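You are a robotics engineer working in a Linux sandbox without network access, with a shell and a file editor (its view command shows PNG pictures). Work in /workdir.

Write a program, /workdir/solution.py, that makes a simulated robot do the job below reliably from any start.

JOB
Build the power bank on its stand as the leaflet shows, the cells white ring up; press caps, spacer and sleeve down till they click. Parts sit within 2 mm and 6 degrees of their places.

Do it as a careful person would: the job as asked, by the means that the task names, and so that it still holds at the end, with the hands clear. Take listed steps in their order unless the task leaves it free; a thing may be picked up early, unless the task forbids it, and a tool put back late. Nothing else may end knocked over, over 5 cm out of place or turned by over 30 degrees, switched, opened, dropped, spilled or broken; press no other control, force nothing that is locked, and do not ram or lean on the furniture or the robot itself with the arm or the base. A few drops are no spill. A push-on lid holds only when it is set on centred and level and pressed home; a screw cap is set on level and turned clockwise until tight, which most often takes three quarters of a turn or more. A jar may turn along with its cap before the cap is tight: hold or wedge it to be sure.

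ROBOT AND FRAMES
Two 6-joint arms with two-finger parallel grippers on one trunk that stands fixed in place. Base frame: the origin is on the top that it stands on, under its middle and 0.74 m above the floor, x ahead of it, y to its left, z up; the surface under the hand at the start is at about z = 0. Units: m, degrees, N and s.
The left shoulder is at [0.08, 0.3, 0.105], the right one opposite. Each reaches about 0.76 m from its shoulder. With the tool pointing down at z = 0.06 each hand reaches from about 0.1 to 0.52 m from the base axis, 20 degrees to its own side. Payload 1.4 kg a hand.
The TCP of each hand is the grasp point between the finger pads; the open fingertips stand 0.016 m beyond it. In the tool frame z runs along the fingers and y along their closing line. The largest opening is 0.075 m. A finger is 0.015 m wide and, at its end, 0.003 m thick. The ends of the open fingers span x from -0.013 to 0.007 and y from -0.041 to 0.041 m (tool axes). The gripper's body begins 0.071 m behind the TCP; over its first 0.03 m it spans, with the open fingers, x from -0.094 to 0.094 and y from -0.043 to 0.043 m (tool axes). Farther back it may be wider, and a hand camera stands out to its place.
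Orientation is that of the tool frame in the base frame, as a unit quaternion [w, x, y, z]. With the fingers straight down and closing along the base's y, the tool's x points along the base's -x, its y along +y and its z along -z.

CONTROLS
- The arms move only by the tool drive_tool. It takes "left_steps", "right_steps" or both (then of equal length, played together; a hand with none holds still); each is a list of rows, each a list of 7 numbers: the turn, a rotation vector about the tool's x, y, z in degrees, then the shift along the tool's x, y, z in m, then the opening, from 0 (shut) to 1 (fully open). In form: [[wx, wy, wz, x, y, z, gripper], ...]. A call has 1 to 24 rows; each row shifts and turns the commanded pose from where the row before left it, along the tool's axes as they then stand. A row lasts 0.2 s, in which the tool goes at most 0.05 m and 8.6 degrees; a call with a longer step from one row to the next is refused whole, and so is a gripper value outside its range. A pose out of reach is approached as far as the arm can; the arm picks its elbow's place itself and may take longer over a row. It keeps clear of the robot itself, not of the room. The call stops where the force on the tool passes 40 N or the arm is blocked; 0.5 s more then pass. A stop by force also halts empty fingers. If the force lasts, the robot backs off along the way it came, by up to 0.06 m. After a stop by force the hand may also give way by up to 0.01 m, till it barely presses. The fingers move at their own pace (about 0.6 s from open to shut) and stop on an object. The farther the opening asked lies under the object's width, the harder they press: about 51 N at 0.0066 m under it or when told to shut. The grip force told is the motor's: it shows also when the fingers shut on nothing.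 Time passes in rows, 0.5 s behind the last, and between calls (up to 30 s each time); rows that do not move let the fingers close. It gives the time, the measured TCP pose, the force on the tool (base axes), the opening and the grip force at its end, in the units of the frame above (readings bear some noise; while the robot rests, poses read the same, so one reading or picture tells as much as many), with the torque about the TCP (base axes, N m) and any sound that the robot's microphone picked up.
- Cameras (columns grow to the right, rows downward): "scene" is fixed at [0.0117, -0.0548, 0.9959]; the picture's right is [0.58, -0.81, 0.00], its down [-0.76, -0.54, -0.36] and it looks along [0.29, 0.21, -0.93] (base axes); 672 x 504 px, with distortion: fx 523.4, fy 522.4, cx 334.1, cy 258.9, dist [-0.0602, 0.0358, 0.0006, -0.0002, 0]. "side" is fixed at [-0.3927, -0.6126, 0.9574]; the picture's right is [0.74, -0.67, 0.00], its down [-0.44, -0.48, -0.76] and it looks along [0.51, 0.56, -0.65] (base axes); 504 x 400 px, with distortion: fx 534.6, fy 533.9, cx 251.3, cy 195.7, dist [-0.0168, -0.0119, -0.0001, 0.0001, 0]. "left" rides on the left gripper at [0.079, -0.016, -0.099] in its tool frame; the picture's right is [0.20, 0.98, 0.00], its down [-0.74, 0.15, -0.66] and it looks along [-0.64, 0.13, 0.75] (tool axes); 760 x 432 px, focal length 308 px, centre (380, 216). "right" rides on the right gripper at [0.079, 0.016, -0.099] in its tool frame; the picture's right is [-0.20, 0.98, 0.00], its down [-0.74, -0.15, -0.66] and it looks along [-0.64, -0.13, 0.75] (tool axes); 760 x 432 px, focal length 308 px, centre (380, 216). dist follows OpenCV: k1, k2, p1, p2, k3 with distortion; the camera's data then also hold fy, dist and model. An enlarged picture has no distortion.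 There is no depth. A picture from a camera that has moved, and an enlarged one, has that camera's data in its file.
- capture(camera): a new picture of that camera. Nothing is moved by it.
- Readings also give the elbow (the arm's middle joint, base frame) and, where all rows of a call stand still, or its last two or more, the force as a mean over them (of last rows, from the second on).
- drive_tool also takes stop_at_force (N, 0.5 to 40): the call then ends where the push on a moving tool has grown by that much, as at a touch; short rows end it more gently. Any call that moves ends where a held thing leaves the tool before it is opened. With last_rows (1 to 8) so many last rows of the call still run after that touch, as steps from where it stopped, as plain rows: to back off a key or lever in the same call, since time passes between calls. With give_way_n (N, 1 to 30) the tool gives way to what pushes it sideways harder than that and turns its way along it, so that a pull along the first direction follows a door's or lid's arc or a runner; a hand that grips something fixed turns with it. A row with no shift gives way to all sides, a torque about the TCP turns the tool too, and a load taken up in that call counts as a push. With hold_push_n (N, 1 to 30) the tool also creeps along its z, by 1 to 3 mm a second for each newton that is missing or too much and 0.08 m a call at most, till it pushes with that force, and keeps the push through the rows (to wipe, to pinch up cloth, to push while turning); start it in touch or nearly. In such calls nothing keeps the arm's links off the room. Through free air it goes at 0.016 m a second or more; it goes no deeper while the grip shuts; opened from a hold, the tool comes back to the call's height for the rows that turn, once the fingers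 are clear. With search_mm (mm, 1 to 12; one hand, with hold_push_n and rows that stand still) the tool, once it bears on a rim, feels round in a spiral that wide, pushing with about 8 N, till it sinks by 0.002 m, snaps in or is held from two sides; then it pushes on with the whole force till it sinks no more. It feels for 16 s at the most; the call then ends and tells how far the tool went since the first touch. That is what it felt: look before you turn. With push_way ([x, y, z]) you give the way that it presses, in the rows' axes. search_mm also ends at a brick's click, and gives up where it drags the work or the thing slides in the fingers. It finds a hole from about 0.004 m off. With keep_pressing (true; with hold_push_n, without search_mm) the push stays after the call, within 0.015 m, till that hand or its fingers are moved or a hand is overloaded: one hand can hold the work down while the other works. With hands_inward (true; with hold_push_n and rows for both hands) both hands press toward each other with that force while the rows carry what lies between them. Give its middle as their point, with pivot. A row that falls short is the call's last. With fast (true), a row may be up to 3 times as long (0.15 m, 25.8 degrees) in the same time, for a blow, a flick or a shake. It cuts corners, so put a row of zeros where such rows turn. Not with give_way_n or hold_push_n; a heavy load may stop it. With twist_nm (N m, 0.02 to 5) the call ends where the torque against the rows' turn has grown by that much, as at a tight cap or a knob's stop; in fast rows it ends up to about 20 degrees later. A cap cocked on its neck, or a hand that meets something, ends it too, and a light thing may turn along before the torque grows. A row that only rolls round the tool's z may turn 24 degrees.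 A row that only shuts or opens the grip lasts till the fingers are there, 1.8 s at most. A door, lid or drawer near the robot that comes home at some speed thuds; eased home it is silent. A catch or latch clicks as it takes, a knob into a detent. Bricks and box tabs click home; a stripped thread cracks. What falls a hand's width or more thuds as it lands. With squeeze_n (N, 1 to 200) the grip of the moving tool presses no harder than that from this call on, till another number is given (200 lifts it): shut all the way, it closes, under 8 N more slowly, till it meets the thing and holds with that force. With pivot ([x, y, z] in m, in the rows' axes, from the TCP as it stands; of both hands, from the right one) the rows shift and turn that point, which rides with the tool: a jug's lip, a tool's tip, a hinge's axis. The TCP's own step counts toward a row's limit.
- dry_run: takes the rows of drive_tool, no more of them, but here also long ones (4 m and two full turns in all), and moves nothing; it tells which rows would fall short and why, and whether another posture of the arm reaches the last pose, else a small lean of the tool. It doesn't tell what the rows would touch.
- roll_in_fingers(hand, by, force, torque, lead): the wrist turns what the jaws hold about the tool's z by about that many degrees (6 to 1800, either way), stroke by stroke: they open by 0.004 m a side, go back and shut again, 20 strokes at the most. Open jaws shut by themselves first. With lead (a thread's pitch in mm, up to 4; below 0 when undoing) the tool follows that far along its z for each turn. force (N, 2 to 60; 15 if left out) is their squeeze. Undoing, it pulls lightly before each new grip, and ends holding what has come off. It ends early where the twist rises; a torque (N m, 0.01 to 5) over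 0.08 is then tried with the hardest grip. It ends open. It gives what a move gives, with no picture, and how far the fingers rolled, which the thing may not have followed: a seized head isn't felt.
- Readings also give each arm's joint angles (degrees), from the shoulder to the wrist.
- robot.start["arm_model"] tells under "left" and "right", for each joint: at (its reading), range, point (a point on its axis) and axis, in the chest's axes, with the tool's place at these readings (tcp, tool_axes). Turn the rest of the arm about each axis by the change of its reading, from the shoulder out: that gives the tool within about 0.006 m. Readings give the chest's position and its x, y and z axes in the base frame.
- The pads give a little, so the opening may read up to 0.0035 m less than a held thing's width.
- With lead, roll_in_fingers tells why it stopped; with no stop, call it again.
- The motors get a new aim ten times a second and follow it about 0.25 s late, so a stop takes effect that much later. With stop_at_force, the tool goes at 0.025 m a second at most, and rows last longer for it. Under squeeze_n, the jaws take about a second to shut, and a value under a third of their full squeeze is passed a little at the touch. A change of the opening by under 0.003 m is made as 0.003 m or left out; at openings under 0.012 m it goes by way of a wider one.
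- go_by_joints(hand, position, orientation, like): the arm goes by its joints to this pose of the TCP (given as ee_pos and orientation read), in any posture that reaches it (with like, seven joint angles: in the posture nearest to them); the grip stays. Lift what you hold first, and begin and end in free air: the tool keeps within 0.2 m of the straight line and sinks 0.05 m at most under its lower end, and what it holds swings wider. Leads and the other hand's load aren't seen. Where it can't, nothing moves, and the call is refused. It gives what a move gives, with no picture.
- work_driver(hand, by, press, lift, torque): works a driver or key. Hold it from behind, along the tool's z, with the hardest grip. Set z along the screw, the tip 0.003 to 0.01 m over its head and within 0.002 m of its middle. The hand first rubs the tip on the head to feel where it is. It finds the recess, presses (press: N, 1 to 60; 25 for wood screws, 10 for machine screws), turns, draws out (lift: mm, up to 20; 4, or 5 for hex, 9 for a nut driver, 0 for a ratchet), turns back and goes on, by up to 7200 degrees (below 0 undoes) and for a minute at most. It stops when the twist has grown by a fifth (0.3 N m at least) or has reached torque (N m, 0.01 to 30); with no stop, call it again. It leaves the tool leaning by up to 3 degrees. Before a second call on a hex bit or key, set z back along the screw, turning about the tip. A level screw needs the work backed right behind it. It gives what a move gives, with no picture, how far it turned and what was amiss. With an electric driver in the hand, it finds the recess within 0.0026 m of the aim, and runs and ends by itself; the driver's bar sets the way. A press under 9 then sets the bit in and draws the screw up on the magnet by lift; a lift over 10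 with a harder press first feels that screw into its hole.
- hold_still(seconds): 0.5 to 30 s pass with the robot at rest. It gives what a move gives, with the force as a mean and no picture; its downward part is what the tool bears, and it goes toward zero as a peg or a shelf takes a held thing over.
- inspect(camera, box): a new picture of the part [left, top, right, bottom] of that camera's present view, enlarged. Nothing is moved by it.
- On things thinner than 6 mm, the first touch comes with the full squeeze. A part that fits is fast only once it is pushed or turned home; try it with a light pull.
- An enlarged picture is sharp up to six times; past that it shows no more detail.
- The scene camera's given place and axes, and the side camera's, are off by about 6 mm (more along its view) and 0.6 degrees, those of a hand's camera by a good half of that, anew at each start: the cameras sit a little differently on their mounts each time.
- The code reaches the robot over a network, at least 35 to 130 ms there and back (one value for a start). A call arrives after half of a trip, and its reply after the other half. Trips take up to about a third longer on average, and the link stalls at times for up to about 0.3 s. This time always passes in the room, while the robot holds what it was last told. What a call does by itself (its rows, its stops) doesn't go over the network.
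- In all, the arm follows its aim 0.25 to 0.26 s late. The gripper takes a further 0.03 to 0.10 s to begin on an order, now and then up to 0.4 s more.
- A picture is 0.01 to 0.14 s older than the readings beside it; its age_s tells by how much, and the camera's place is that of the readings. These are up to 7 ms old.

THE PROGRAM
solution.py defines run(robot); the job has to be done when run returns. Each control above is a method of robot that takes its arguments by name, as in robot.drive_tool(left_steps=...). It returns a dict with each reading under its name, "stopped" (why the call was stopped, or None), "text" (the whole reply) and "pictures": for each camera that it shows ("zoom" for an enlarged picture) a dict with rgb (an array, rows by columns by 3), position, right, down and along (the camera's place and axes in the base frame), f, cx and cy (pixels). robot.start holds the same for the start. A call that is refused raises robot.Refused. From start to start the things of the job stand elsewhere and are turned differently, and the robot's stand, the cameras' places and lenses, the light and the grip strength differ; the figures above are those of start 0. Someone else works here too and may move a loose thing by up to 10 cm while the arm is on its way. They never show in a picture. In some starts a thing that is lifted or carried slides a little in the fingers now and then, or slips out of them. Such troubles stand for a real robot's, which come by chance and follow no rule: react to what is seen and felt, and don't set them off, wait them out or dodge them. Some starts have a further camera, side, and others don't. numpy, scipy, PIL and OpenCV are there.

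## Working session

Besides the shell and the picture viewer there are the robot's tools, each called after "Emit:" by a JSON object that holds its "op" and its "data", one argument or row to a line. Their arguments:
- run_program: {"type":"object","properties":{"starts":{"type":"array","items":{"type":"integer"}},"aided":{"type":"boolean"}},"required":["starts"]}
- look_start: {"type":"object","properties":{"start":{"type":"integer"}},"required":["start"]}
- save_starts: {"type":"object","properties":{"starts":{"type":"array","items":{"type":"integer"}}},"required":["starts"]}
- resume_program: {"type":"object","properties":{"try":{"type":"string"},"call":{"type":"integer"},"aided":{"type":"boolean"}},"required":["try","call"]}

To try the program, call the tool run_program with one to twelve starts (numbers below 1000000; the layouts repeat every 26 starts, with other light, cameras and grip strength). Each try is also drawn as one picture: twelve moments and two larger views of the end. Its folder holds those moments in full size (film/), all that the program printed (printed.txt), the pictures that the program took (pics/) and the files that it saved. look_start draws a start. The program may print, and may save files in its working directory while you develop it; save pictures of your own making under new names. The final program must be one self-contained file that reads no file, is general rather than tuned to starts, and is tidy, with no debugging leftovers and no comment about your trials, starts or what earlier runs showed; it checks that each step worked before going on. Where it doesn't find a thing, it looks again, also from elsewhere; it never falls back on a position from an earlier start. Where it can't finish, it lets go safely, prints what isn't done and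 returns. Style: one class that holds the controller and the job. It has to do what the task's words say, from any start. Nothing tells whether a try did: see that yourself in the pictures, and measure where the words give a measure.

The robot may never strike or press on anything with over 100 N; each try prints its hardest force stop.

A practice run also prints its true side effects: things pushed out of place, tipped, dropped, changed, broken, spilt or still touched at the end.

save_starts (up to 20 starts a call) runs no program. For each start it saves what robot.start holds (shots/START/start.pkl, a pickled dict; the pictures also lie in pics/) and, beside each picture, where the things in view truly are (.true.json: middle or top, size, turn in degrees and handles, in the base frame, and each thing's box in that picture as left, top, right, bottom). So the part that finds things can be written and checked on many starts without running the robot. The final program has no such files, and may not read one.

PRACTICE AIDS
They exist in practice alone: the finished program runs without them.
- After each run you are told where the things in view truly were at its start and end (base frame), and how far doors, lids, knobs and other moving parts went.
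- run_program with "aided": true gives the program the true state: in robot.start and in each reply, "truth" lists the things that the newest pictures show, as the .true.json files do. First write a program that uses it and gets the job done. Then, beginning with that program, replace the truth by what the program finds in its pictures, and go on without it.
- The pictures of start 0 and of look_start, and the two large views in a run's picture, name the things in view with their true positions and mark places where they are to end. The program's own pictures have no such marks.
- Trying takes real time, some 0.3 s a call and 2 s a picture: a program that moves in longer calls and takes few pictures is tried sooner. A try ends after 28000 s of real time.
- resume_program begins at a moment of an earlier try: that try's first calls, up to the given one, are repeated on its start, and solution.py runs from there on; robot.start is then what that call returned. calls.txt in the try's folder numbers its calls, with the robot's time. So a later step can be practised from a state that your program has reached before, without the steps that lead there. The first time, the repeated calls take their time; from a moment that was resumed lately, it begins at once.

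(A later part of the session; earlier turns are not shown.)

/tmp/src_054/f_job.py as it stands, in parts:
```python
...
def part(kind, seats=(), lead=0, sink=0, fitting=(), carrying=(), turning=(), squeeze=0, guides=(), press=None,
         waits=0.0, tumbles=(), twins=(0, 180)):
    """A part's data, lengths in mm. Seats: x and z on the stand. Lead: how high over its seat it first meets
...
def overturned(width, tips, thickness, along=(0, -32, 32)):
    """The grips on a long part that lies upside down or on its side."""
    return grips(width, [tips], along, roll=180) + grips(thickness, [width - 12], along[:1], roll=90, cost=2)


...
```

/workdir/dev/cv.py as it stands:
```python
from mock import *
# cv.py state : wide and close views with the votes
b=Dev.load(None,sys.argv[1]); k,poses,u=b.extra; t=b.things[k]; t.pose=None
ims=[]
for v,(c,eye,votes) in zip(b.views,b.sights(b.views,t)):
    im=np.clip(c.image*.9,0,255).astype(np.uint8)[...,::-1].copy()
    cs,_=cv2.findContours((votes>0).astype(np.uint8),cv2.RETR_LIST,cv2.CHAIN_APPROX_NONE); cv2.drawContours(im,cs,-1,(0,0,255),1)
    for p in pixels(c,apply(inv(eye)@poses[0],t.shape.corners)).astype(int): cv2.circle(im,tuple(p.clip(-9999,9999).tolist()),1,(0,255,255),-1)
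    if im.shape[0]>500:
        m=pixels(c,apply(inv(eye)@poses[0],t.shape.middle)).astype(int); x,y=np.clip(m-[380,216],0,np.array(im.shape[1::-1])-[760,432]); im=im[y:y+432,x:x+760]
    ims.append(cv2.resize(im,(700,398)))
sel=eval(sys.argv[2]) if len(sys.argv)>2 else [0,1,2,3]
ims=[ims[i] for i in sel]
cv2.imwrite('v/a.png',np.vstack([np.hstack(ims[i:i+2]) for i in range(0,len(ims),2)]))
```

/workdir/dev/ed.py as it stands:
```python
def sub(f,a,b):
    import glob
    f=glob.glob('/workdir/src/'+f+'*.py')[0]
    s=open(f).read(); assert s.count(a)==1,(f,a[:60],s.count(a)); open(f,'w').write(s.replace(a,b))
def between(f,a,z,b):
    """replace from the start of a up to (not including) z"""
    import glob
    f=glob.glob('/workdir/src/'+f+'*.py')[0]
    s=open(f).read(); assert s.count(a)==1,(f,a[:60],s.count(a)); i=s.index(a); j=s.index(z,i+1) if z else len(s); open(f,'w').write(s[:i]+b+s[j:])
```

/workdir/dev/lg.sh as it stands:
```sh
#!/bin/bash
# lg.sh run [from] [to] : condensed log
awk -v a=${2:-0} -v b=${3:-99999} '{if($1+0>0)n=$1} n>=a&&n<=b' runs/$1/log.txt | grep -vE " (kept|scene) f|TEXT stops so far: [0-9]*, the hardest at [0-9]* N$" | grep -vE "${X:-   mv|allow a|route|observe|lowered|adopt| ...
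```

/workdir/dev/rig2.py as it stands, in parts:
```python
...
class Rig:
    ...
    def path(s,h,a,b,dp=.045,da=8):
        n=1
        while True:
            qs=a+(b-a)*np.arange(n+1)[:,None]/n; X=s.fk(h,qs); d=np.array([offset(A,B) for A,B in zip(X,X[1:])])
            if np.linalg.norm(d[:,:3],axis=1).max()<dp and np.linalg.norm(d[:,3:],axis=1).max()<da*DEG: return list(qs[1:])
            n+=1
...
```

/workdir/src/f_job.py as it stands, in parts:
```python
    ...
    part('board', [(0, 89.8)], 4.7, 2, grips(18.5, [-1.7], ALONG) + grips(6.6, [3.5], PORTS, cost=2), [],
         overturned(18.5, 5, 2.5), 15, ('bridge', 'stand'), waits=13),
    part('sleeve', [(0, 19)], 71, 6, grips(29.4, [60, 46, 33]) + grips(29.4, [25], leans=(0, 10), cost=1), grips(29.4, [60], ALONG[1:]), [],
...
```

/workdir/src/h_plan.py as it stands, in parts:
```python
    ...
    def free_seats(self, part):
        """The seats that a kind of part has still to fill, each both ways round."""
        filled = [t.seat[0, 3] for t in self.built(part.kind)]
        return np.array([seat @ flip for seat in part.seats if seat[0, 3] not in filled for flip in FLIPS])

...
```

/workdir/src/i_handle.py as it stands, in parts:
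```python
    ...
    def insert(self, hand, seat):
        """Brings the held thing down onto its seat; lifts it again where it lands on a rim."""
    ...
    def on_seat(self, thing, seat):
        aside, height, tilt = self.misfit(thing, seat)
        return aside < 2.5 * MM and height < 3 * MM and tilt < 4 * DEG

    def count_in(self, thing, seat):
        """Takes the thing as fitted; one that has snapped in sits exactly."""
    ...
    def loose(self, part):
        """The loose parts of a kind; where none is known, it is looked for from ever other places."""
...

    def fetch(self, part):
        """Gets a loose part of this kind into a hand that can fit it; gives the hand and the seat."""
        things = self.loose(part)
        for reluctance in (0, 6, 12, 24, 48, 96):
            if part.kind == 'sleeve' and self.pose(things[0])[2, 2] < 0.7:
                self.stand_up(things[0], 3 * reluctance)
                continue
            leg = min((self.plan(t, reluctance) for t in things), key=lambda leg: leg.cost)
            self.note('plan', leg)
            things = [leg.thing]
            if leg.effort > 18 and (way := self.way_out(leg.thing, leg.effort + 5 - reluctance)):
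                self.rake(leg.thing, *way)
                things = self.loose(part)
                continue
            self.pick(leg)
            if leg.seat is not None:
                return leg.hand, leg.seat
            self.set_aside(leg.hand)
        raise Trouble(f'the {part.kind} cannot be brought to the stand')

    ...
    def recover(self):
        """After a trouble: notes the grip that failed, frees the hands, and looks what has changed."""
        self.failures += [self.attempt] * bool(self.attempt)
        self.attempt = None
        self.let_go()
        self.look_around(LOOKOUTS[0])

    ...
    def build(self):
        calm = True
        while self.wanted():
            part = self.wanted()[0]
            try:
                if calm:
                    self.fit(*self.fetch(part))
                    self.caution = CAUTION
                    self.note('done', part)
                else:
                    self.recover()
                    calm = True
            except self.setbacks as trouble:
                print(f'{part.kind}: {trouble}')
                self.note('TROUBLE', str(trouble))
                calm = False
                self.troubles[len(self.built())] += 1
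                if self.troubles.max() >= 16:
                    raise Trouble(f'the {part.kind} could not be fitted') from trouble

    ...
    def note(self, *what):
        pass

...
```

```bash
cd /workdir && export OMP_NUM_THREADS=1 && python3 - <<'E'
import sys; sys.path.insert(0,'dev')
from ed import *
sub('i','''    def fetch(self, part):
''','''    def fallen_home(self, part):
        """Counts in a stray part that needs no press and is seen to rest on a free seat; tells whether there is one."""
        for thing, seat in itertools.product(self.loose(part), self.free_seats(part)):
            if thing.strayed and not part.press and self.on_seat(thing, seat):
                self.count_in(thing, seat)
                return True
        return False

    def fetch(self, part):
''')
sub('i','''                if calm:
                    self.fit(*self.fetch(part))
                    self.caution = CAUTION
                    self.note('done', part)
                else:
                    self.recover()
                    calm = True
''','''                if not calm:
                    self.recover()
                    calm = True
                elif not self.fallen_home(part):
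                    self.fit(*self.fetch(part))
                    self.caution = CAUTION
                    self.note('done', part)
''')
E
X='   mv|allow a|route|observe|lowered|adopt|fingers\}|align|SNAP|every row|identify|TRUE|press|misfit' W=170 dev/lg.sh 054_start85 0 2000 | grep -vE "fitted cell|PLAN cell|width cell" | head -120
```

```text
36 PLAN foot cap [249 395 13] tilt 0 left w29 skew [0 0] tip [0 0 3] lean 0 roll -0 cost 0.0 seat 0/-1
45 width foot cap 28.60
   TEXT stopped in row 10 (left hand): the held thing left the tool; the commanded pose is now the measured one
48 LOST foot cap [257 182 57]
48 TROUBLE the left arm was stopped: stopped in row 10 (left hand): the held thing left the tool; the commanded pose is now the measured one
62 rough foot cap [257 194 8]
   TRUTH foot cap [261 192 14] z [-0.002, 0.03] yaw 115.0 tilt 21 | est [256 195 11] yaw 118 tilt 168
69 IDENT True
   TRUTH foot cap [261 192 14] z [-0.002, 0.03] yaw 115.0 tilt 21 | est [253 195 15] yaw 116 tilt 6
69 PLAN foot cap [253 194 10] tilt 6 left w29 skew [0 0] tip [0 0 4] lean -14 roll -1 cost 2.8 seat 0/1
71 LOST foot cap [253 195 15]
71 TROUBLE the foot cap is not where it was
84 rough foot cap [177 228 7]
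   TRUTH foot cap [184 227 5] z [0.0, 0.01] yaw 105.0 tilt 0 | est [177 228 5] yaw 106 tilt 176
92 IDENT True
   TRUTH foot cap [184 227 5] z [0.0, 0.01] yaw 105.0 tilt 0 | est [177 229 5] yaw 106 tilt 2
92 PLAN foot cap [177 229 0] tilt 2 left w29 skew [0 0] tip [0 0 5] lean 30 roll 2 cost 13.0 seat 0/-1
103 width foot cap 28.60
   TEXT heard: snap
135 fitted foot cap True 1
135 PLAN plate [305 385 13] tilt 0 left w21 skew [0 0] tip [0 0 1] lean -20 roll 0 cost 2.0 seat 0/1
141 width plate 21.00
   TEXT stopped in row 6 (left hand): the held thing left the tool; the commanded pose is now the measured one
142 LOST plate [303 385 40]
142 TROUBLE the left arm was stopped: stopped in row 6 (left hand): the held thing left the tool; the commanded pose is now the measured one
157 rough plate [307 387 4]
   TRUTH plate [314 380 15] z [0.013, 0.016] yaw -100.0 tilt 0 | est [304 387 9] yaw -96 tilt 169
163 IDENT True
   TRUTH plate [314 380 15] z [0.013, 0.016] yaw -100.0 tilt 0 | est [302 383 12] yaw -99 tilt 1
163 PLAN plate [302 383 11] tilt 1 left w21 skew [0 0] tip [0 0 1] lean 20 roll 1 cost 2.0 seat 0/-1
169 width plate 20.70
185 fitted plate True 0
185 PLAN spacer [192 -35 -0] tilt 0 left w22 skew [0 0] tip [0 0 11] lean 20 roll 0 cost 2.0 seat 0/-1
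191 width spacer 21.60
   TEXT heard: snap
212 fitted spacer True 1
   TEXT stopped in row 1 (right hand): the held thing left the tool; the commanded pose is now the measured one
311 LOST cell [421 -131 57]
311 TROUBLE the right arm was stopped: stopped in row 1 (right hand): the held thing left the tool; the commanded pose is now the measured one
325 rough cell [425 -134 34]
   TRUTH cell [424 -139 33] z [0.0, 0.065] yaw -43.0 tilt 0 | est [423 -133 32] yaw 124 tilt 2
331 ends 2.0 0
331 IDENT True
   TRUTH cell [424 -139 33] z [0.0, 0.065] yaw -43.0 tilt 0 | est [424 -133 32] yaw 24 tilt 1
361 INJECT cell ['move', 'travel'] 11 28
361 LOST cell [344 111 157]
361 TROUBLE injected drop
375 rough cell [344 111 32]
   TRUTH cell [325 119 55] z [0.022, 0.087] yaw 9.0 tilt 0 | est [344 111 32] yaw 0 tilt 0
382 IDENT False
   TRUTH cell [322 140 55] z [0.022, 0.087] yaw 100.0 tilt 0 | est [322 135 9] yaw 99 tilt 90
382 rough cell [239 -123 15]
   TRUTH cell [239 -124 9] z [-0.001, 0.02] yaw -120.0 tilt 90 | est [242 -123 12] yaw -120 tilt 89
390 ends -1.0 0
390 IDENT True
   TRUTH cell [239 -124 9] z [-0.001, 0.02] yaw -120.0 tilt 90 | est [241 -122 9] yaw 153 tilt 90
398 LOST cell [242 -122 9]
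398 TROUBLE the cell was not gripped well
412 rough cell [243 -112 16]
   TRUTH cell [243 -114 9] z [-0.002, 0.021] yaw 62.0 tilt 90 | est [244 -111 10] yaw -136 tilt 86
418 ends -1.0 0
418 IDENT True
   TRUTH cell [243 -114 9] z [-0.002, 0.021] yaw 62.0 tilt 90 | est [245 -112 9] yaw 152 tilt 90
447 ends 0 0
464 PLAN bridge [361 378 4] tilt 0 left w25 skew [0 0] tip [0 0 3] lean 0 roll 0 cost 0.7 seat 0/-1
471 width bridge 25.20
   TEXT heard: thud
474 INJECT bridge ['move', 'travel'] 39 46
474 LOST bridge [247 161 125]
474 TROUBLE injected drop
487 rough bridge [246 160 9]
   TRUTH bridge [251 158 8] z [0.0, 0.015] yaw 95.0 tilt 0 | est [247 162 5] yaw 95 tilt 2
494 IDENT True
   TRUTH bridge [251 158 8] z [0.0, 0.015] yaw 95.0 tilt 0 | est [245 161 5] yaw 96 tilt 0
494 PLAN bridge [245 161 0] tilt 0 left w25 skew [0 0] tip [0 0 5] lean -20 roll 0 cost 2.0 seat 0/1
501 width bridge 25.20
518 fitted bridge True 0
518 PLAN board [415 368 13] tilt 0 left w18 skew [0 0] tip [0 0 -0] lean 20 roll 0 cost 2.2 seat 0/-1
533 width board 18.50
535 INJECT board ['move', 'travel'] 10 46
535 LOST board [409 345 102]
535 TROUBLE injected drop
548 rough board [414 357 9]
   TRUTH board [421 349 18] z [0.013, 0.023] yaw -105.0 tilt 0 | est [411 354 14] yaw -103 tilt 6
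554 IDENT True
   TRUTH board [421 349 18] z [0.013, 0.023] yaw -105.0 tilt 0 | est [410 355 13] yaw -104 tilt 1
554 PLAN board [410 355 8] tilt 1 left w18 skew [0 0] tip [0 0 -0] lean -20 roll -1 cost 2.1 seat 0/1
561 width board 18.50
564 INJECT board ['move', 'travel'] 36 62
564 LOST board [304 233 143]
564 TROUBLE injected drop
577 rough board [313 259 9]
   TRUTH board [324 258 6] z [-0.005, 0.016] yaw -9.0 tilt 126 | est [315 258 9] yaw 171 tilt 44
583 IDENT True
   TRUTH board [324 258 6] z [-0.005, 0.016] yaw -9.0 tilt 126 | est [317 263 6] yaw 172 tilt 124
583 PLAN board [316 259 8] tilt 124 right w18 skew [-15 18] tip [32 -0 3] lean -3 roll -47 cost 55.3 aside
583 WAYOUT board 9.95 left [-97 26 0]
591 raked [-3.18 -1.37 0.19 0.21 -0.34 0.12] 0.20
592 LOST board [220 289 6]
605 rough board [224 263 14]
   TRUTH board [233 267 6] z [-0.005, 0.016] yaw -1.0 tilt 126 | est [229 265 9] yaw -0 tilt 45
612 IDENT True
   TRUTH board [233 267 6] z [-0.005, 0.016] yaw -1.0 tilt 126 | est [226 262 11] yaw 0 tilt 48
612 PLAN board [226 266 8] tilt 48 left w18 skew [15 0] tip [-32 0 -1] lean 6 roll 33 cost 26.2 aside
623 width board 12.60
627 LOST board [227 265 11]
627 TROUBLE the board was not gripped well
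640 rough board [226 263 9]
   TRUTH board [234 265 6] z [-0.005, 0.016] yaw -6.0 tilt 126 | est [230 263 11] yaw -3 tilt 36
647 IDENT True
   TRUTH board [234 265 6] z [-0.005, 0.016] yaw -6.0 tilt 126 | est [227 261 11] yaw 174 tilt 49
647 PLAN board [227 265 7] tilt 49 left w7 skew [0 0] tip [-26 0 3] lean -0 roll 49 cost 19.1 seat 0/-1
647 WAYOUT board 20.28 left [58 16 0]
650 LOST board [227 261 11]
650 TROUBLE the board is not where it was
667 rough board [231 265 6]
   TRUTH board [234 265 6] z [-0.005, 0.016] yaw -6.0 tilt 126 | est [229 263 10] yaw -5 tilt 39
674 IDENT True
   TRUTH board [234 265 6] z [-0.005, 0.016] yaw -6.0 tilt 126 | est [225 260 11] yaw -6 tilt 48
674 PLAN board [225 264 7] tilt 48 left w7 skew [0 0] tip [-26 0 3] lean -1 roll 48 cost 16.7 seat 0/-1
```

```bash
cd /workdir && X='   mv|allow a|route|observe|lowered|adopt|fingers\}|align|SNAP|every row|identify|TRUE|press|misfit|IDENT|rough' W=170 dev/lg.sh 054_start85 674 2000 | grep -vE "fitted cell|PLAN cell|width cell" | head -90
```

```text
   TRUTH board [234 265 6] z [-0.005, 0.016] yaw -6.0 tilt 126 | est [225 260 11] yaw -6 tilt 48
674 PLAN board [225 264 7] tilt 48 left w7 skew [0 0] tip [-26 0 3] lean -1 roll 48 cost 16.7 seat 0/-1
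674 WAYOUT board 17.58 left [58 16 0]
676 LOST board [225 260 11]
676 TROUBLE the board is not where it was
   TRUTH board [234 265 6] z [-0.005, 0.016] yaw -6.0 tilt 126 | est [230 262 11] yaw -5 tilt 46
   TRUTH board [234 265 6] z [-0.005, 0.016] yaw -6.0 tilt 126 | est [230 264 6] yaw 173 tilt 133
698 PLAN board [230 261 10] tilt 133 right w18 skew [-15 0] tip [0 -0 5] lean -8 roll -33 cost 43.4 aside
718 width board 1.10
720 LOST board [232 266 6]
720 TROUBLE the board was not gripped well
   TRUTH board [236 273 5] z [0.0, 0.01] yaw -9.0 tilt 0 | est [224 273 5] yaw 172 tilt 11
   TRUTH board [236 273 5] z [0.0, 0.01] yaw -9.0 tilt 0 | est [228 273 6] yaw 171 tilt 0
743 PLAN board [228 273 0] tilt 0 left w7 skew [0 0] tip [-26 0 4] lean -10 roll -0 cost 11.3 seat 0/-1
743 WAYOUT board 10.70 left [-42 -42 0]
750 raked [-9.12 29.11 -8.25 -7.26 -0.66 2.23] 5.40
752 LOST board [185 231 5]
   TRUTH board [231 268 5] z [0.0, 0.01] yaw -10.0 tilt 0 | est [225 268 6] yaw -10 tilt 4
   TRUTH board [231 268 5] z [0.0, 0.01] yaw -10.0 tilt 0 | est [224 268 5] yaw -9 tilt 0
773 PLAN board [224 268 0] tilt 0 left w7 skew [0 0] tip [-26 0 4] lean -10 roll -0 cost 15.6 seat 0/-1
773 WAYOUT board 13.48 left [52 30 0]
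784 raked [1.19 -5.42 -2.49 0.74 0.64 -0.64] 1.50
785 LOST board [275 297 5]
   TRUTH board [240 278 5] z [0.0, 0.01] yaw -14.0 tilt 0 | est [236 278 7] yaw -11 tilt 8
   TRUTH board [240 278 5] z [0.0, 0.01] yaw -14.0 tilt 0 | est [234 278 5] yaw -13 tilt 0
806 PLAN board [234 278 0] tilt 0 left w7 skew [0 0] tip [-26 0 4] lean -10 roll -0 cost 10.8 seat 0/-1
806 WAYOUT board 10.02 left [-52 30 0]
813 raked [-2.71 -14.40 -4.18 3.24 0.37 -0.28] 2.80
814 LOST board [182 308 5]
   TRUTH board [228 291 5] z [0.0, 0.01] yaw -3.0 tilt 0 | est [216 287 8] yaw 178 tilt 47
   TRUTH board [228 291 5] z [0.0, 0.01] yaw -3.0 tilt 0 | est [222 292 6] yaw -2 tilt 0
836 PLAN board [222 292 0] tilt 0 left w18 skew [0 0] tip [0 0 -1] lean -10 roll -0 cost 5.3 seat 0/-1
847 TROUBLE the left fingers have landed on something
860 PLAN board [222 291 1] tilt 0 left w7 skew [0 0] tip [26 0 3] lean 0 roll -0 cost 9.1 seat 0/-1
866 width board 5.60
886 fitted board False 0
886 TROUBLE the board is not home
902 PLAN board [315 164 95] tilt 1 left w18 skew [0 0] tip [32 0 -1] lean -9 roll 0 cost 5.9 seat 0/1
910 width board 14.30
912 LOST board [315 163 100]
912 TROUBLE the board was not gripped well
   TRUTH board [326 162 95] z [0.09, 0.1] yaw -90.0 tilt 0 | est [326 166 87] yaw -88 tilt 21
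   TRUTH board [326 162 95] z [0.09, 0.1] yaw -90.0 tilt 0 | est [321 167 94] yaw -89 tilt 0
934 PLAN board [321 167 89] tilt 0 left w7 skew [0 0] tip [-26 0 4] lean -10 roll 0 cost 9.3 seat 0/-1
941 width board 5.90
958 fitted board True 0
958 PLAN sleeve [451 200 0] tilt 0 left w29 skew [0 0] tip [0 0 34] lean 20 roll -0 cost 3.8 seat 0/-1
966 width sleeve 29.10
   TEXT heard: snap
987 fitted sleeve True 1
987 PLAN top cap [150 -166 1] tilt 0 left w29 skew [0 0] tip [-32 0 4] lean 10 roll -0 cost 6.5 seat 0/-1
1019 width top cap 28.60
   TEXT heard: snap
1058 fitted top cap True 1
1058 PLAN dust cap [95 119 0] tilt 0 left w12 skew [0 0] tip [0 0 5] lean 0 roll -0 cost 2.3 seat 26/-1
1067 width dust cap 11.20
   TEXT heard: snap
1095 fitted dust cap True 1
1095 PLAN dust cap [252 -138 -0] tilt 0 left w12 skew [0 0] tip [0 0 6] lean 20 roll 0 cost 5.1 seat -26/-1
1097 LOST dust cap [252 -138 4]
1097 TROUBLE the dust cap is not where it was
   TRUTH dust cap [249 -137 5] z [-0.003, 0.012] yaw -28.0 tilt 58 | est [250 -136 4] yaw -25 tilt 9
   TRUTH dust cap [249 -137 5] z [-0.003, 0.012] yaw -28.0 tilt 58 | est [251 -133 4] yaw -27 tilt 58
1118 PLAN dust cap [253 -130 2] tilt 58 right w20 skew [0 0] tip [0 0 6] lean 28 roll 0 cost 15.6 aside
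1126 width dust cap 18.80
1136 PLAN dust cap [230 10 0] tilt 0 left w12 skew [0 0] tip [0 0 6] lean 20 roll 0 cost 3.7 seat -26/-1
1144 width dust cap 10.90
   TEXT stopped in row 13 (left hand): the held thing left the tool; the commanded pose is now the measured one
1146 LOST dust cap [226 58 79]
1146 TROUBLE the left arm was stopped: stopped in row 13 (left hand): the held thing left the tool; the commanded pose is now the measured one
   TRUTH dust cap [194 36 5] z [0.0, 0.009] yaw 1.0 tilt 180 | est [192 37 3] yaw 173 tilt 61
   TRUTH dust cap [194 36 5] z [0.0, 0.009] yaw 1.0 tilt 180 | est [192 38 4] yaw -177 tilt 180
1166 PLAN dust cap [192 38 9] tilt 180 left w6 skew [0 0] tip [0 0 3] lean 0 roll 0 cost 33.9 aside
1172 width dust cap 5.60
1174 meeting [290 50 190] 10.82 [3 0 20]
   TEXT heard: thud
1176 INJECT dust cap ['move', 'travel'] 39 43
1176 LOST dust cap [291 32 189]
1176 TROUBLE injected drop
   TRUTH dust cap [270 121 5] z [-0.003, 0.012] yaw -136.0 tilt 58 | est [268 126 4] yaw 51 tilt 38
   TRUTH dust cap [270 121 5] z [-0.003, 0.012] yaw -136.0 tilt 58 | est [266 126 5] yaw 46 tilt 56
1197 PLAN dust cap [269 123 2] tilt 56 left w12 skew [15 0] tip [0 0 5] lean -0 roll 41 cost 21.4 aside
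1205 width dust cap 2.80
1207 LOST dust cap [266 125 6]
1207 TROUBLE the dust cap was not gripped well
   TRUTH dust cap [273 116 5] z [0.0, 0.009] yaw -137.0 tilt 0 | est [272 120 6] yaw 32 tilt 19
   TRUTH dust cap [273 116 5] z [0.0, 0.009] yaw -137.0 tilt 0 | est [269 120 5] yaw 44 tilt 0
1227 PLAN dust cap [269 120 0] tilt 0 left w12 skew [0 0] tip [0 0 7] lean -30 roll 0 cost 6.7 seat -26/1
1241 width dust cap 11.20
   TEXT stopped in row 2 (left hand): the force on the tool passed its limit at 55 N (the readings are from after the stop); the commanded pose is now the measured one
```

```bash
cd /workdir && X='allow a|route|observe|adopt|fingers\}|SNAP|every row|identify|IDENT|rough' W=170 dev/lg.sh 054_start85 1227 1262 | cut -c1-150 | head -70; grep -h "passed its limit" runs/054*/log.txt | grep TEXT | cut -c1-110
```

```text
   TRUTH dust cap [273 116 5] z [0.0, 0.009] yaw -137.0 tilt 0 | est [269 120 5] yaw 44 tilt 0
1227 PLAN dust cap [269 120 0] tilt 0 left w12 skew [0 0] tip [0 0 7] lean -30 roll 0 cost 6.7 seat -26/1
1229    mv l 30 t1978 d [-25.5 44.0 -24.0 21.4 27.1 67.4] miss [-0.06 -0.14 0.13 -0.32 0.23 0.05] F [-1.0 -0.7 0.1]
1231    mv l 4 t1979 d [0.2 1.9 2.3 -3.8 -0.2 -0.1] miss [-0.09 -0.27 0.39 -0.46 0.03 0.00] F [-0.9 0.7 1.2]
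1233    mv l 6 t1981 d [-0.1 1.9 1.8 -3.6 0.1 0.3] miss [-0.38 -0.17 -0.46 0.89 0.42 0.12] F [-1.3 0.2 3.2]
1233 lowered [0.90 0.63 -3.66 -0.16 0.47 0.58]
1234    mv l 13 t1985 d [0.0 0.8 0.0 0.0 0.0 0.0] miss [0.00 -0.52 -0.20 0.40 0.10 0.00] F [-1.1 1.7 3.4]
1234 lowered [1.22 0.18 -3.40 0.21 0.74 0.81]
1235    mv l 13 t1988 d [0.0 0.8 0.0 0.0 0.0 0.0] miss [-0.30 -0.10 -0.20 0.50 0.70 0.00] F [-1.3 0.4 3.2]
1235 lowered [1.40 -0.29 -2.86 0.57 1.73 1.55]
1236    mv l 13 t1991 d [0.0 0.7 0.0 0.0 0.0 0.0] miss [-0.10 -0.22 -0.30 0.40 0.50 0.00] F [-1.7 0.7 3.8]
1236 lowered [1.98 0.09 -2.75 0.80 2.40 1.93]
1237    mv l 13 t1994 d [0.0 0.8 0.0 0.0 0.0 0.0] miss [-0.40 -0.16 -0.10 0.30 0.70 -0.10] F [-2.5 0.9 3.1]
1237 lowered [1.64 -0.15 -2.50 0.94 3.33 2.57]
1238    mv l 13 t1998 d [0.0 0.7 0.0 0.0 0.0 0.0] miss [-0.30 0.03 -0.30 0.60 0.70 0.00] F [-2.6 0.6 3.7]
1238 lowered [1.91 -0.26 -2.43 1.28 4.33 3.32]
1239    mv l 13 t2001 d [0.0 0.7 0.0 0.0 0.0 0.0] miss [-0.30 -0.19 -0.20 0.40 0.60 0.10] F [-2.8 0.3 4.3]
1239 lowered [1.94 -0.06 -2.64 1.42 5.13 4.03]
1240    mv l 13 t2004 d [0.0 0.7 0.0 0.0 0.0 0.0] miss [-0.30 -0.34 -0.10 0.20 0.50 0.00] F [-2.5 -0.3 4.0]
1241 width dust cap 11.20
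1242    mv l 6 t2008 d [0.0 -3.1 -2.4 5.5 0.0 0.0] miss [-0.10 0.81 -0.01 0.10 0.10 0.10] F [0.1 -0.2 -1.7]
1246    mv l 73 t2025 d [67.3 -15.6 -11.2 0.1 -67.6 -171.1] miss [-0.25 0.19 0.03 0.21 0.10 -0.56] F [2.8 0.2 0.4]
1249    mv l 19 t2030 d [-3.4 -14.8 21.0 -10.2 0.8 -3.8] miss [0.07 0.89 -0.16 0.37 0.06 0.73] F [-0.8 -0.5 1.2]
1250 align dust cap [1.00 2.43 0.00 -0.08 0.05 -0.50] 2.69
1251    mv l 13 t2034 d [0.0 -0.9 0.0 -0.6 -0.2 -0.7] miss [-0.10 0.23 0.00 -0.17 -0.12 -0.21] F [-0.8 -0.2 0.1]
1252 align dust cap [-0.30 -0.46 0.00 0.08 0.14 0.16] 0.57
1253    mv l 8 t2036 d [0.0 2.2 0.0 0.0 0.0 0.0] miss [0.00 -0.29 0.00 -0.10 -0.10 0.00] F [-0.2 -0.4 -0.1]
1253 misfit dust cap [-0.6 -0.7 3.8 0.4 0.2 0.1] F [-0.1]
1254 misfit dust cap [-0.4 -0.0 0.6 1.1 -0.0 0.1] F [0.7]
1255 misfit dust cap [-0.2 0.0 0.9 1.1 -0.1 0.1] F [0.7]
1258    mv l 5 t2041 d [0.0 -0.9 -4.8 5.7 -0.0 0.0] miss [-0.03 0.03 -0.24 0.29 0.00 0.07] F [-0.4 0.2 -2.7]
1259 misfit dust cap [-0.0 0.4 -0.1 0.4 0.0 -0.6] F []
1261    mv l 5 t2045 d [-0.5 0.8 2.2 -3.0 0.0 0.3] miss [-0.15 -0.08 0.12 -0.44 -0.11 -0.04] F [-0.5 0.7 1.8]
   TEXT stopped in row 2 (left hand): the force on the tool passed its limit at 55 N (the readings are from af
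   TEXT stopped in row 2 (left hand): the force on the tool passed its limit at 42 N (the readings are from af
   TEXT stopped in row 2 (left hand): the force on the tool passed its limit at 45 N (the readings are from af
```

```bash
cd /workdir && X='allow a|route|observe|adopt|fingers\}|SNAP|every row|identify|IDENT|rough|align' W=170 dev/lg.sh 054_start85 1262 1500 | cut -c1-150 | head -90
```

```text
1263    mv l 5 t2047 d [-0.1 0.5 1.9 -1.9 0.1 0.0] miss [-0.12 -0.13 0.01 -0.19 0.05 -0.02] F [-0.3 0.5 1.1]
1263 lowered [0.88 0.13 -0.04 0.14 0.04 0.27]
1264    mv l 5 t2049 d [0.2 0.5 1.1 -1.3 -0.0 0.0] miss [0.44 -0.26 -0.31 -0.12 -1.16 0.18] F [0.1 1.4 4.1]
1265 press 5.59 5.70 129.14
1266 press 11.18 8.20 128.23
1267 press 16.78 9.00 127.39
1268 press 22.37 9.10 125.34
1269 press 27.96 11.20 124.73
1270 press 33.55 14.80 124.34
1271 press 39.14 20.30 124.25
1272 press 44.74 22.90 121.70
1273 press 50.33 28.30 120.73
1274 press 55.92 31.70 119.53
1275 press 61.51 36.00 119.57
   TEXT stopped in row 2 (left hand): the force on the tool passed its limit at 55 N (the readings are from after the stop); the commanded pose is now
1277    mv l 6 t2063 d [-0.1 -2.2 -5.2 7.4 0.0 -0.1] miss [-0.50 0.62 0.43 0.83 -0.03 0.03] F [-0.3 -0.5 -1.9]
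1280    mv l 6 t2069 d [-0.2 1.1 -2.9 6.7 7.1 1.7] miss [-0.45 0.64 0.65 0.23 0.13 -0.27] F [-1.6 -0.7 -1.7]
1282    mv l 4 t2070 d [0.2 -0.5 1.4 -2.9 -0.1 0.0] miss [-0.03 -0.04 -0.02 1.35 -0.35 -0.01] F [0.1 0.9 2.7]
1282 lowered [-0.22 4.46 -0.19 -1.13 0.01 -0.72]
1283    mv l 4 t2072 d [0.0 -0.3 -1.5 0.6 0.4 0.0] miss [-0.24 0.32 0.23 0.43 0.25 -0.02] F [1.4 -0.2 -1.5]
1284    mv l 5 t2074 d [0.2 0.0 1.3 -2.3 -0.2 0.0] miss [-0.04 -0.04 0.27 0.25 -0.46 -0.11] F [0.2 0.7 2.9]
1284 lowered [0.18 2.33 0.62 -0.54 0.32 -0.35]
1285    mv l 5 t2075 d [0.0 0.4 0.9 -1.7 0.5 0.1] miss [-0.25 0.03 -0.56 0.90 -1.16 0.28] F [-0.9 2.3 6.4]
1286 press 5.50 8.40 128.27
1287 press 11.00 8.80 126.85
1288 press 16.50 5.90 126.32
1289 press 22.00 11.60 124.80
1290 press 27.50 15.60 124.36
1291 press 33.00 18.10 123.88
1292 press 38.50 21.50 121.87
1293 press 44.00 26.10 121.25
1294 press 49.50 28.70 119.46
1295 press 55.00 33.10 118.67
   TEXT stopped in row 2 (left hand): the force on the tool passed its limit at 42 N (the readings are from after the stop); the commanded pose is now
1297    mv l 6 t2089 d [-0.1 -2.2 -5.2 7.4 0.0 -0.1] miss [-0.51 0.42 -0.25 0.51 -0.03 0.12] F [-0.3 0.4 -1.2]
1300    mv l 6 t2095 d [-0.7 1.6 -2.4 5.2 7.6 -0.9] miss [-0.49 0.38 0.22 -0.04 0.33 0.15] F [-0.7 1.2 -0.8]
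1302    mv l 4 t2096 d [0.5 0.1 1.8 -2.4 -0.3 -0.2] miss [-0.27 0.10 0.35 -0.49 -0.79 -0.08] F [-0.7 1.1 2.4]
1302 lowered [1.97 1.47 1.56 -0.39 0.75 0.16]
1303    mv l 5 t2098 d [0.3 0.2 0.8 -1.0 0.8 0.1] miss [-0.07 -0.12 -0.28 0.16 -1.39 0.22] F [-0.6 1.6 6.3]
1304 press 5.61 7.90 127.76
1305 press 11.22 8.90 126.83
1306 press 16.82 9.50 125.31
1307 press 22.43 13.50 124.16
1308 press 28.04 14.50 124.15
1309 press 33.65 17.70 123.84
1310 press 39.25 21.40 121.28
1311 press 44.86 27.20 120.81
1312 press 50.47 30.10 119.73
1313 press 56.08 35.30 118.63
   TEXT stopped in row 2 (left hand): the force on the tool passed its limit at 45 N (the readings are from after the stop); the commanded pose is now
1315    mv l 6 t2111 d [-0.1 -2.2 -5.3 7.4 0.0 -0.1] miss [-0.72 0.37 -0.39 0.50 -0.12 -0.09] F [0.2 0.1 -1.9]
1316 fitted dust cap False 0
1316 TROUBLE the dust cap is not home
1318    mv l 22 t2119 d [37.3 3.2 -22.7 33.9 41.3 110.2] miss [-0.10 -0.42 -0.44 -0.14 0.00 -0.70] F [-0.6 -1.1 -1.6]
1330 PLAN dust cap [319 140 103] tilt 0 left w12 skew [0 0] tip [0 0 8] lean 40 roll -0 cost 7.7 seat -26/-1
1332    mv l 25 t2127 d [-49.5 0.3 3.4 -22.7 -33.8 55.4] miss [-0.24 -0.20 -0.24 -0.18 0.01 0.13] F [0.8 0.0 1.6]
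1334    mv l 5 t2129 d [-0.1 -0.1 6.9 -6.9 0.7 -1.9] miss [0.04 -0.87 -0.23 0.24 -0.45 0.59] F [1.8 0.1 0.2]
1336    mv l 8 t2132 d [0.6 0.2 4.6 -4.5 -0.4 -0.2] miss [-0.04 -0.29 -0.24 -0.05 0.01 -0.38] F [0.1 0.1 1.5]
1336 lowered [-2.34 0.54 -1.70 -0.36 -0.27 -0.01]
1337    mv l 13 t2135 d [0.0 0.6 0.0 0.0 0.0 0.0] miss [0.00 -0.38 0.00 0.00 0.00 0.00] F [-0.3 0.8 -1.1]
1337 lowered [-1.76 0.61 -0.98 -0.24 -0.18 -0.13]
1338    mv l 13 t2138 d [0.0 0.4 0.0 0.0 0.0 0.0] miss [0.00 0.11 0.00 0.00 0.00 0.00] F [-1.8 0.6 -1.2]
1338 lowered [-0.29 0.76 0.84 0.09 0.06 -0.41]
1339 width dust cap 28.60
1341    mv l 6 t2143 d [0.0 -0.1 -5.5 5.7 -0.0 0.0] miss [-0.03 0.01 -0.28 -0.25 0.01 0.07] F [-2.3 0.2 -0.7]
1341 LOST dust cap [320 140 108]
1341 TROUBLE the dust cap was not gripped well
1343    mv l 27 t2149 d [49.3 0.8 -8.1 28.9 33.9 -53.0] miss [0.10 -0.02 0.06 -0.14 -0.50 0.20] F [-0.4 -0.4 0.5]
1357    mv l 32 t2161 d [-50.3 20.8 -6.6 -10.1 -13.0 101.0] miss [0.17 -0.30 -0.52 -0.31 0.18 -0.02] F [-1.2 1.0 -0.4]
1361    mv l 34 t2171 d [-32.3 -17.9 2.5 2.5 42.5 -169.4] miss [0.06 -0.41 -0.12 0.11 -0.40 0.24] F [0.5 -1.2 0.7]
   TRUTH dust cap [324 135 110] z [0.105, 0.114] yaw 100.0 tilt 0 | est [321 141 108] yaw -73 tilt 52
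   TRUTH dust cap [324 135 110] z [0.105, 0.114] yaw 100.0 tilt 0 | est [322 140 108] yaw -70 tilt 47
1363 PLAN dust cap [324 142 105] tilt 47 left w20 skew [0 0] tip [0 0 6] lean 17 roll 6 cost 19.6 aside
1364    mv l 4 t2176 d [14.7 15.7 -15.4 6.2 -10.6 12.7] miss [0.11 -0.01 -0.06 0.25 -0.39 -0.02] F [-0.8 0.6 -1.7]
1366    mv l 4 t2177 d [0.5 -1.8 7.3 -6.6 -0.0 2.6] miss [-0.32 0.32 -0.18 0.38 0.01 -0.03] F [1.5 -2.9 0.9]
1368    mv l 8 t2180 d [-1.6 -3.8 9.6 -9.4 4.3 0.2] miss [-0.21 -0.65 -0.36 0.77 -0.30 0.23] F [-0.2 -0.8 3.1]
1368 lowered [0.58 0.98 -5.19 0.45 0.05 0.30]
1369    mv l 13 t2183 d [0.0 1.0 0.0 0.0 0.0 0.0] miss [0.00 -0.75 0.10 -0.10 0.00 0.00] F [-1.8 1.1 2.9]
1369 lowered [1.06 0.78 -3.87 0.30 0.17 0.37]
1370    mv l 13 t2186 d [0.0 0.7 0.0 0.0 0.0 0.0] miss [0.00 -0.66 0.00 -0.20 -0.10 0.00] F [-2.2 2.2 4.0]
1370 lowered [0.79 -0.08 -3.85 0.51 0.13 0.30]
1371    mv l 13 t2190 d [0.0 0.7 0.0 0.0 0.0 0.0] miss [0.10 -0.36 -0.30 0.20 0.00 0.00] F [-2.6 2.5 5.8]
1371 lowered [0.18 -0.19 -3.47 0.33 0.26 0.28]
1372    mv l 13 t2193 d [0.0 0.6 0.0 0.0 0.0 0.0] miss [-0.20 -0.43 -0.20 0.10 0.00 0.00] F [-2.1 1.7 6.7]
1372 lowered [0.65 -1.27 -3.68 0.33 0.29 0.50]
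1373 width dust cap 19.30
1374    mv l 6 t2197 d [-0.0 0.3 -6.0 5.7 0.0 0.0] miss [0.00 1.00 0.22 -0.22 -0.00 0.10] F [-1.6 1.2 -1.4]
1378    mv l 55 t2211 d [-43.9 -15.7 50.6 -33.4 11.4 152.3] miss [0.27 -0.33 0.14 -0.35 0.06 0.18] F [-0.4 -1.1 0.2]
1380    mv l 5 t2213 d [2.7 -0.3 2.8 -4.8 -4.6 4.3] miss [-0.49 -0.19 -0.01 0.22 0.38 -0.57] F [0.1 -1.4 -0.5]
1381    mv l 8 t2215 d [0.5 2.4 1.8 -4.3 -0.4 0.6] miss [-0.19 0.50 -0.23 1.25 0.78 -0.07] F [-5.4 1.4 7.4]
```

```bash
cd /workdir && for r in 86 91; do n=$(grep "stand is not in sight" runs/054_start$r/log.txt | head -1 | cut -d' ' -f1); echo == $r $n; grep PLAN runs/054_start$r/log.txt | awk -v n=$n '$1<n' | tail -1; X='allow a|route|adopt|SNAP|every row' W=130 dev/lg.sh 054_start$r $((n-3)) $n; done; for r in 86 88; do n=$(grep "landed on" runs/054_start$r/log.txt | head -1 | cut -d' ' -f1); echo == $r $n; grep PLAN runs/054_start$r/log.txt | awk -v n=$n '$1<n' | tail -1; X='allow a|route|adopt|SNAP|every row' W=130 dev/lg.sh 054_start$r $((n-4)) $n; done
```

```text
== 86 282
249 PLAN cell [399 178 9] tilt 90 right w18 skew [0 0] tip [6 0 54] lean -20 roll -0 cost 19.9 seat 0/1
279    mv r 4 t458 d [0.0 -1.8 -1.9 3.7 0.0 0.0] miss [0.00 0.41 -0.32 -0.19 0.20 0.10] F [0.0 0.7 -2.4]
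280    mv r 4 t460 d [-5.2 5.4 -15.2 14.0 -0.4 -4.0] miss [0.10 0.09 -0.06 -1.12 0.06 0.14] F [-2.1 -0.5 -0.9]
281 observe cell right f636 OK m0.81 s0.87 [-7.1 0.4 -1.7 0.5 6.5 0.5]
281 observe cell right f636 OK m0.81 s0.87 [-7.6 0.5 -1.7 0.5 7.0 0.4]
282 ends 0 0
282 observe cell right f307 NO m0.36 s0.16 [-0.7 0.4 1.0 0.2 0.1 0.0]
282 observe cell right f307 NO m0.56 s0.30 [0.9 -7.3 3.3 -0.7 -0.4 -0.6]
282 TROUBLE the stand is not in sight
== 91 278
265 PLAN cell [291 149 9] tilt 90 left w18 skew [0 0] tip [5 0 53] lean -30 roll -0 cost 20.3 seat 42/1
276    mv l 75 t420 d [64.5 -16.8 -7.1 34.7 28.4 -190.3] miss [0.33 0.24 0.09 0.40 0.32 -0.40] F [-0.5 -0.2 0.9]
277 observe cell left f663 OK m0.88 s0.82 [2.7 0.8 -0.8 0.4 -0.7 0.4]
277 observe cell left f663 OK m0.75 s0.81 [3.8 0.9 0.3 0.6 -2.2 0.4]
278 ends 0 0
278 TROUBLE the stand is not in sight
== 86 500
491 PLAN top cap [323 -175 1] tilt 6 right w29 skew [15 0] tip [32 0 2] lean -0 roll -9 cost 17.5 aside
496    mv r 8 t838 d [-0.5 2.6 2.6 -4.9 -0.2 -0.2] miss [0.05 -1.03 -0.44 1.19 -0.15 -0.14] F [-2.6 0.3 5.7]
496 lowered [0.77 -1.09 -7.02 0.40 -0.05 -0.11]
497    mv r 13 t841 d [0.0 1.5 0.0 0.0 0.0 0.0] miss [0.00 -1.25 -0.10 0.20 0.00 0.00] F [-3.7 -0.5 6.3]
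497 lowered [1.06 -0.59 -6.53 0.15 0.12 -0.14]
498    mv r 13 t844 d [0.0 1.3 0.0 0.0 0.0 0.0] miss [0.10 -0.84 -0.70 0.80 -0.10 0.00] F [-5.2 -0.3 7.7]
498 lowered [0.78 -0.76 -7.03 -0.27 0.53 -0.30]
500    mv r 5 t846 d [0.4 -2.1 -2.4 4.5 -0.0 0.4] miss [-0.05 0.24 0.25 -0.43 0.14 0.25] F [0.3 0.5 -1.2]
500 TROUBLE the right fingers have landed on something
== 88 389
382 PLAN top cap [331 118 0] tilt 0 left w29 skew [0 0] tip [32 0 5] lean -20 roll -0 cost 5.5 seat 0/1
385    mv l 4 t669 d [0.2 2.5 2.2 -5.0 -0.2 -0.3] miss [-0.13 -0.43 0.63 -0.23 -0.07 -0.28] F [-0.2 -0.4 0.5]
386 observe top cap left f512 OK m1.00 s0.84 [-0.3 -0.2 -0.3 0.2 0.1 0.1]
387    mv l 6 t671 d [0.1 2.4 1.3 -3.7 0.0 0.2] miss [0.48 -1.94 -0.04 1.98 -1.41 -0.12] F [-1.9 3.0 8.5]
387 lowered [3.71 3.84 -9.89 -0.20 1.37 -0.57]
389    mv l 5 t673 d [0.0 -2.1 -2.9 5.0 -0.0 0.0] miss [0.09 -0.05 0.76 -0.51 0.00 -0.01] F [0.0 0.7 -1.3]
389 TROUBLE the left fingers have landed on something
```

```bash
cd /workdir && export OMP_NUM_THREADS=1 && python3 - <<'E'
import sys; sys.path.insert(0,'dev')
from ed import *
sub('f',"""overturned(18.5, 5, 2.5), 15, ('bridge', 'stand'), waits=13),""","""overturned(18.5, 5, 2.5), 15, ('bridge', 'stand'), waits=13, tumbles=[(EX, 125), (EX, 180)]),""")
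E
cat dev/ext.py; ls runs/054_start85 | grep close | tr '\n' ' '
```

```text
from mock import *
# re-does the colour search of an examination, then identify (the close views stay where they were)
for path in sys.argv[1:]:
    b=Dev.load(None,path); k,poses,u=b.extra; t=b.things[k]; b.note=lambda *a:None
    region=np.c_[apply(poses[0],t.shape.middle)[:2]+[[-.08],[.08]],[0,.03+b.stack_height()]]
    P=likely_poses(b.sights(b.views[:2]+b.views[4:],t),t.shape,t.part.rests,region,.004)[:3]
    ok=PowerBankBuilder.identify(b,t,[X for X,_ in P],b.views[2:4]); X=b.pose(t)
    print(path[5:].replace('_start','s').replace('/state_close',' ')[:-4],t.kind,'true',u and (f2(np.array(u['centre'])*1e3,0),u.get('tilt')),'old',f2(apply(poses[0],t.shape.middle)*1e3,0),'new',f2(apply(P[0][0],t.shape.middle)*1e3,0),'%.2f'%P[0][1],ok,f2(apply(X,t.shape.middle)*1e3,0),'%.0f'%(tilt_of(X)/DEG),flush=True)
state_close1118.pkl state_close1166.pkl state_close1197.pkl state_close1227.pkl state_close1363.pkl state_close1409.pkl state_close163.pkl state_close331.pkl state_close382.pkl state_close390.pkl state_close418.pkl state_close494.pkl state_close554.pkl state_close583.pkl state_close612.pkl state_close647.pkl state_close674.pkl state_close69.pkl state_close698.pkl state_close743.pkl state_close773.pkl state_close806.pkl state_close836.pkl state_close92.pkl state_close931.pkl 
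```

```bash
cd /workdir && export OMP_NUM_THREADS=1 && sed -i 's#^from mock import \*#import sys; sys.path.insert(0,"/workdir/dev")\nfrom mock import *#' dev/ext.py && (python3 dev/ext.py $(for n in 554 583 612 647 674 698; do echo runs/054_start85/state_close$n.pkl; done) & python3 dev/ext.py $(for n in 743 773 806 836 931 1363 69; do echo runs/054_start85/state_close$n.pkl; done); wait); python3 dev/cv.py runs/054_start85/state_close1363.pkl "[2,3]"
```

```text
054s85 743 board true ('[236 273 5]', 0) old [224 273 5] new [227 274 6] 0.53 True [229 273 6] 0
054s85 554 board true ('[421 349 18]', 0) old [411 354 14] new [413 358 3] 0.91 True [411 356 13] 1
054s85 773 board true ('[231 268 5]', 0) old [225 268 6] new [224 269 4] 0.53 True [224 269 5] 0
054s85 583 board true ('[324 258 6]', 126) old [315 258 9] new [317 263 4] 0.62 True [317 263 6] 124
054s85 806 board true ('[240 278 5]', 0) old [236 278 7] new [233 279 4] 0.52 True [233 278 5] 0
054s85 612 board true ('[233 267 6]', 126) old [229 265 9] new [225 269 5] 0.68 True [225 262 11] 48
054s85 836 board true ('[228 291 5]', 0) old [216 287 8] new [219 292 3] 0.54 True [220 292 5] 0
054s85 647 board true ('[234 265 6]', 126) old [230 263 11] new [227 267 7] 0.66 True [227 267 6] 129
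054s85 931 board true ('[326 162 95]', 0) old [326 166 87] new [323 163 91] 0.43 True [321 167 94] 0
054s85 1363 dust cap true ('[324 135 110]', 0) old [321 141 108] new [321 139 108] 0.44 True [324 141 106] 35
054s85 674 board true ('[234 265 6]', 126) old [229 263 10] new [226 267 5] 0.67 True [226 266 6] 126
054s85 69 foot cap true ('[261 192 14]', 21) old [256 195 11] new [256 195 12] 1.01 True [253 195 15] 6
054s85 698 board true ('[234 265 6]', 126) old [230 262 11] new [226 267 5] 0.63 True [228 260 11] 48
```

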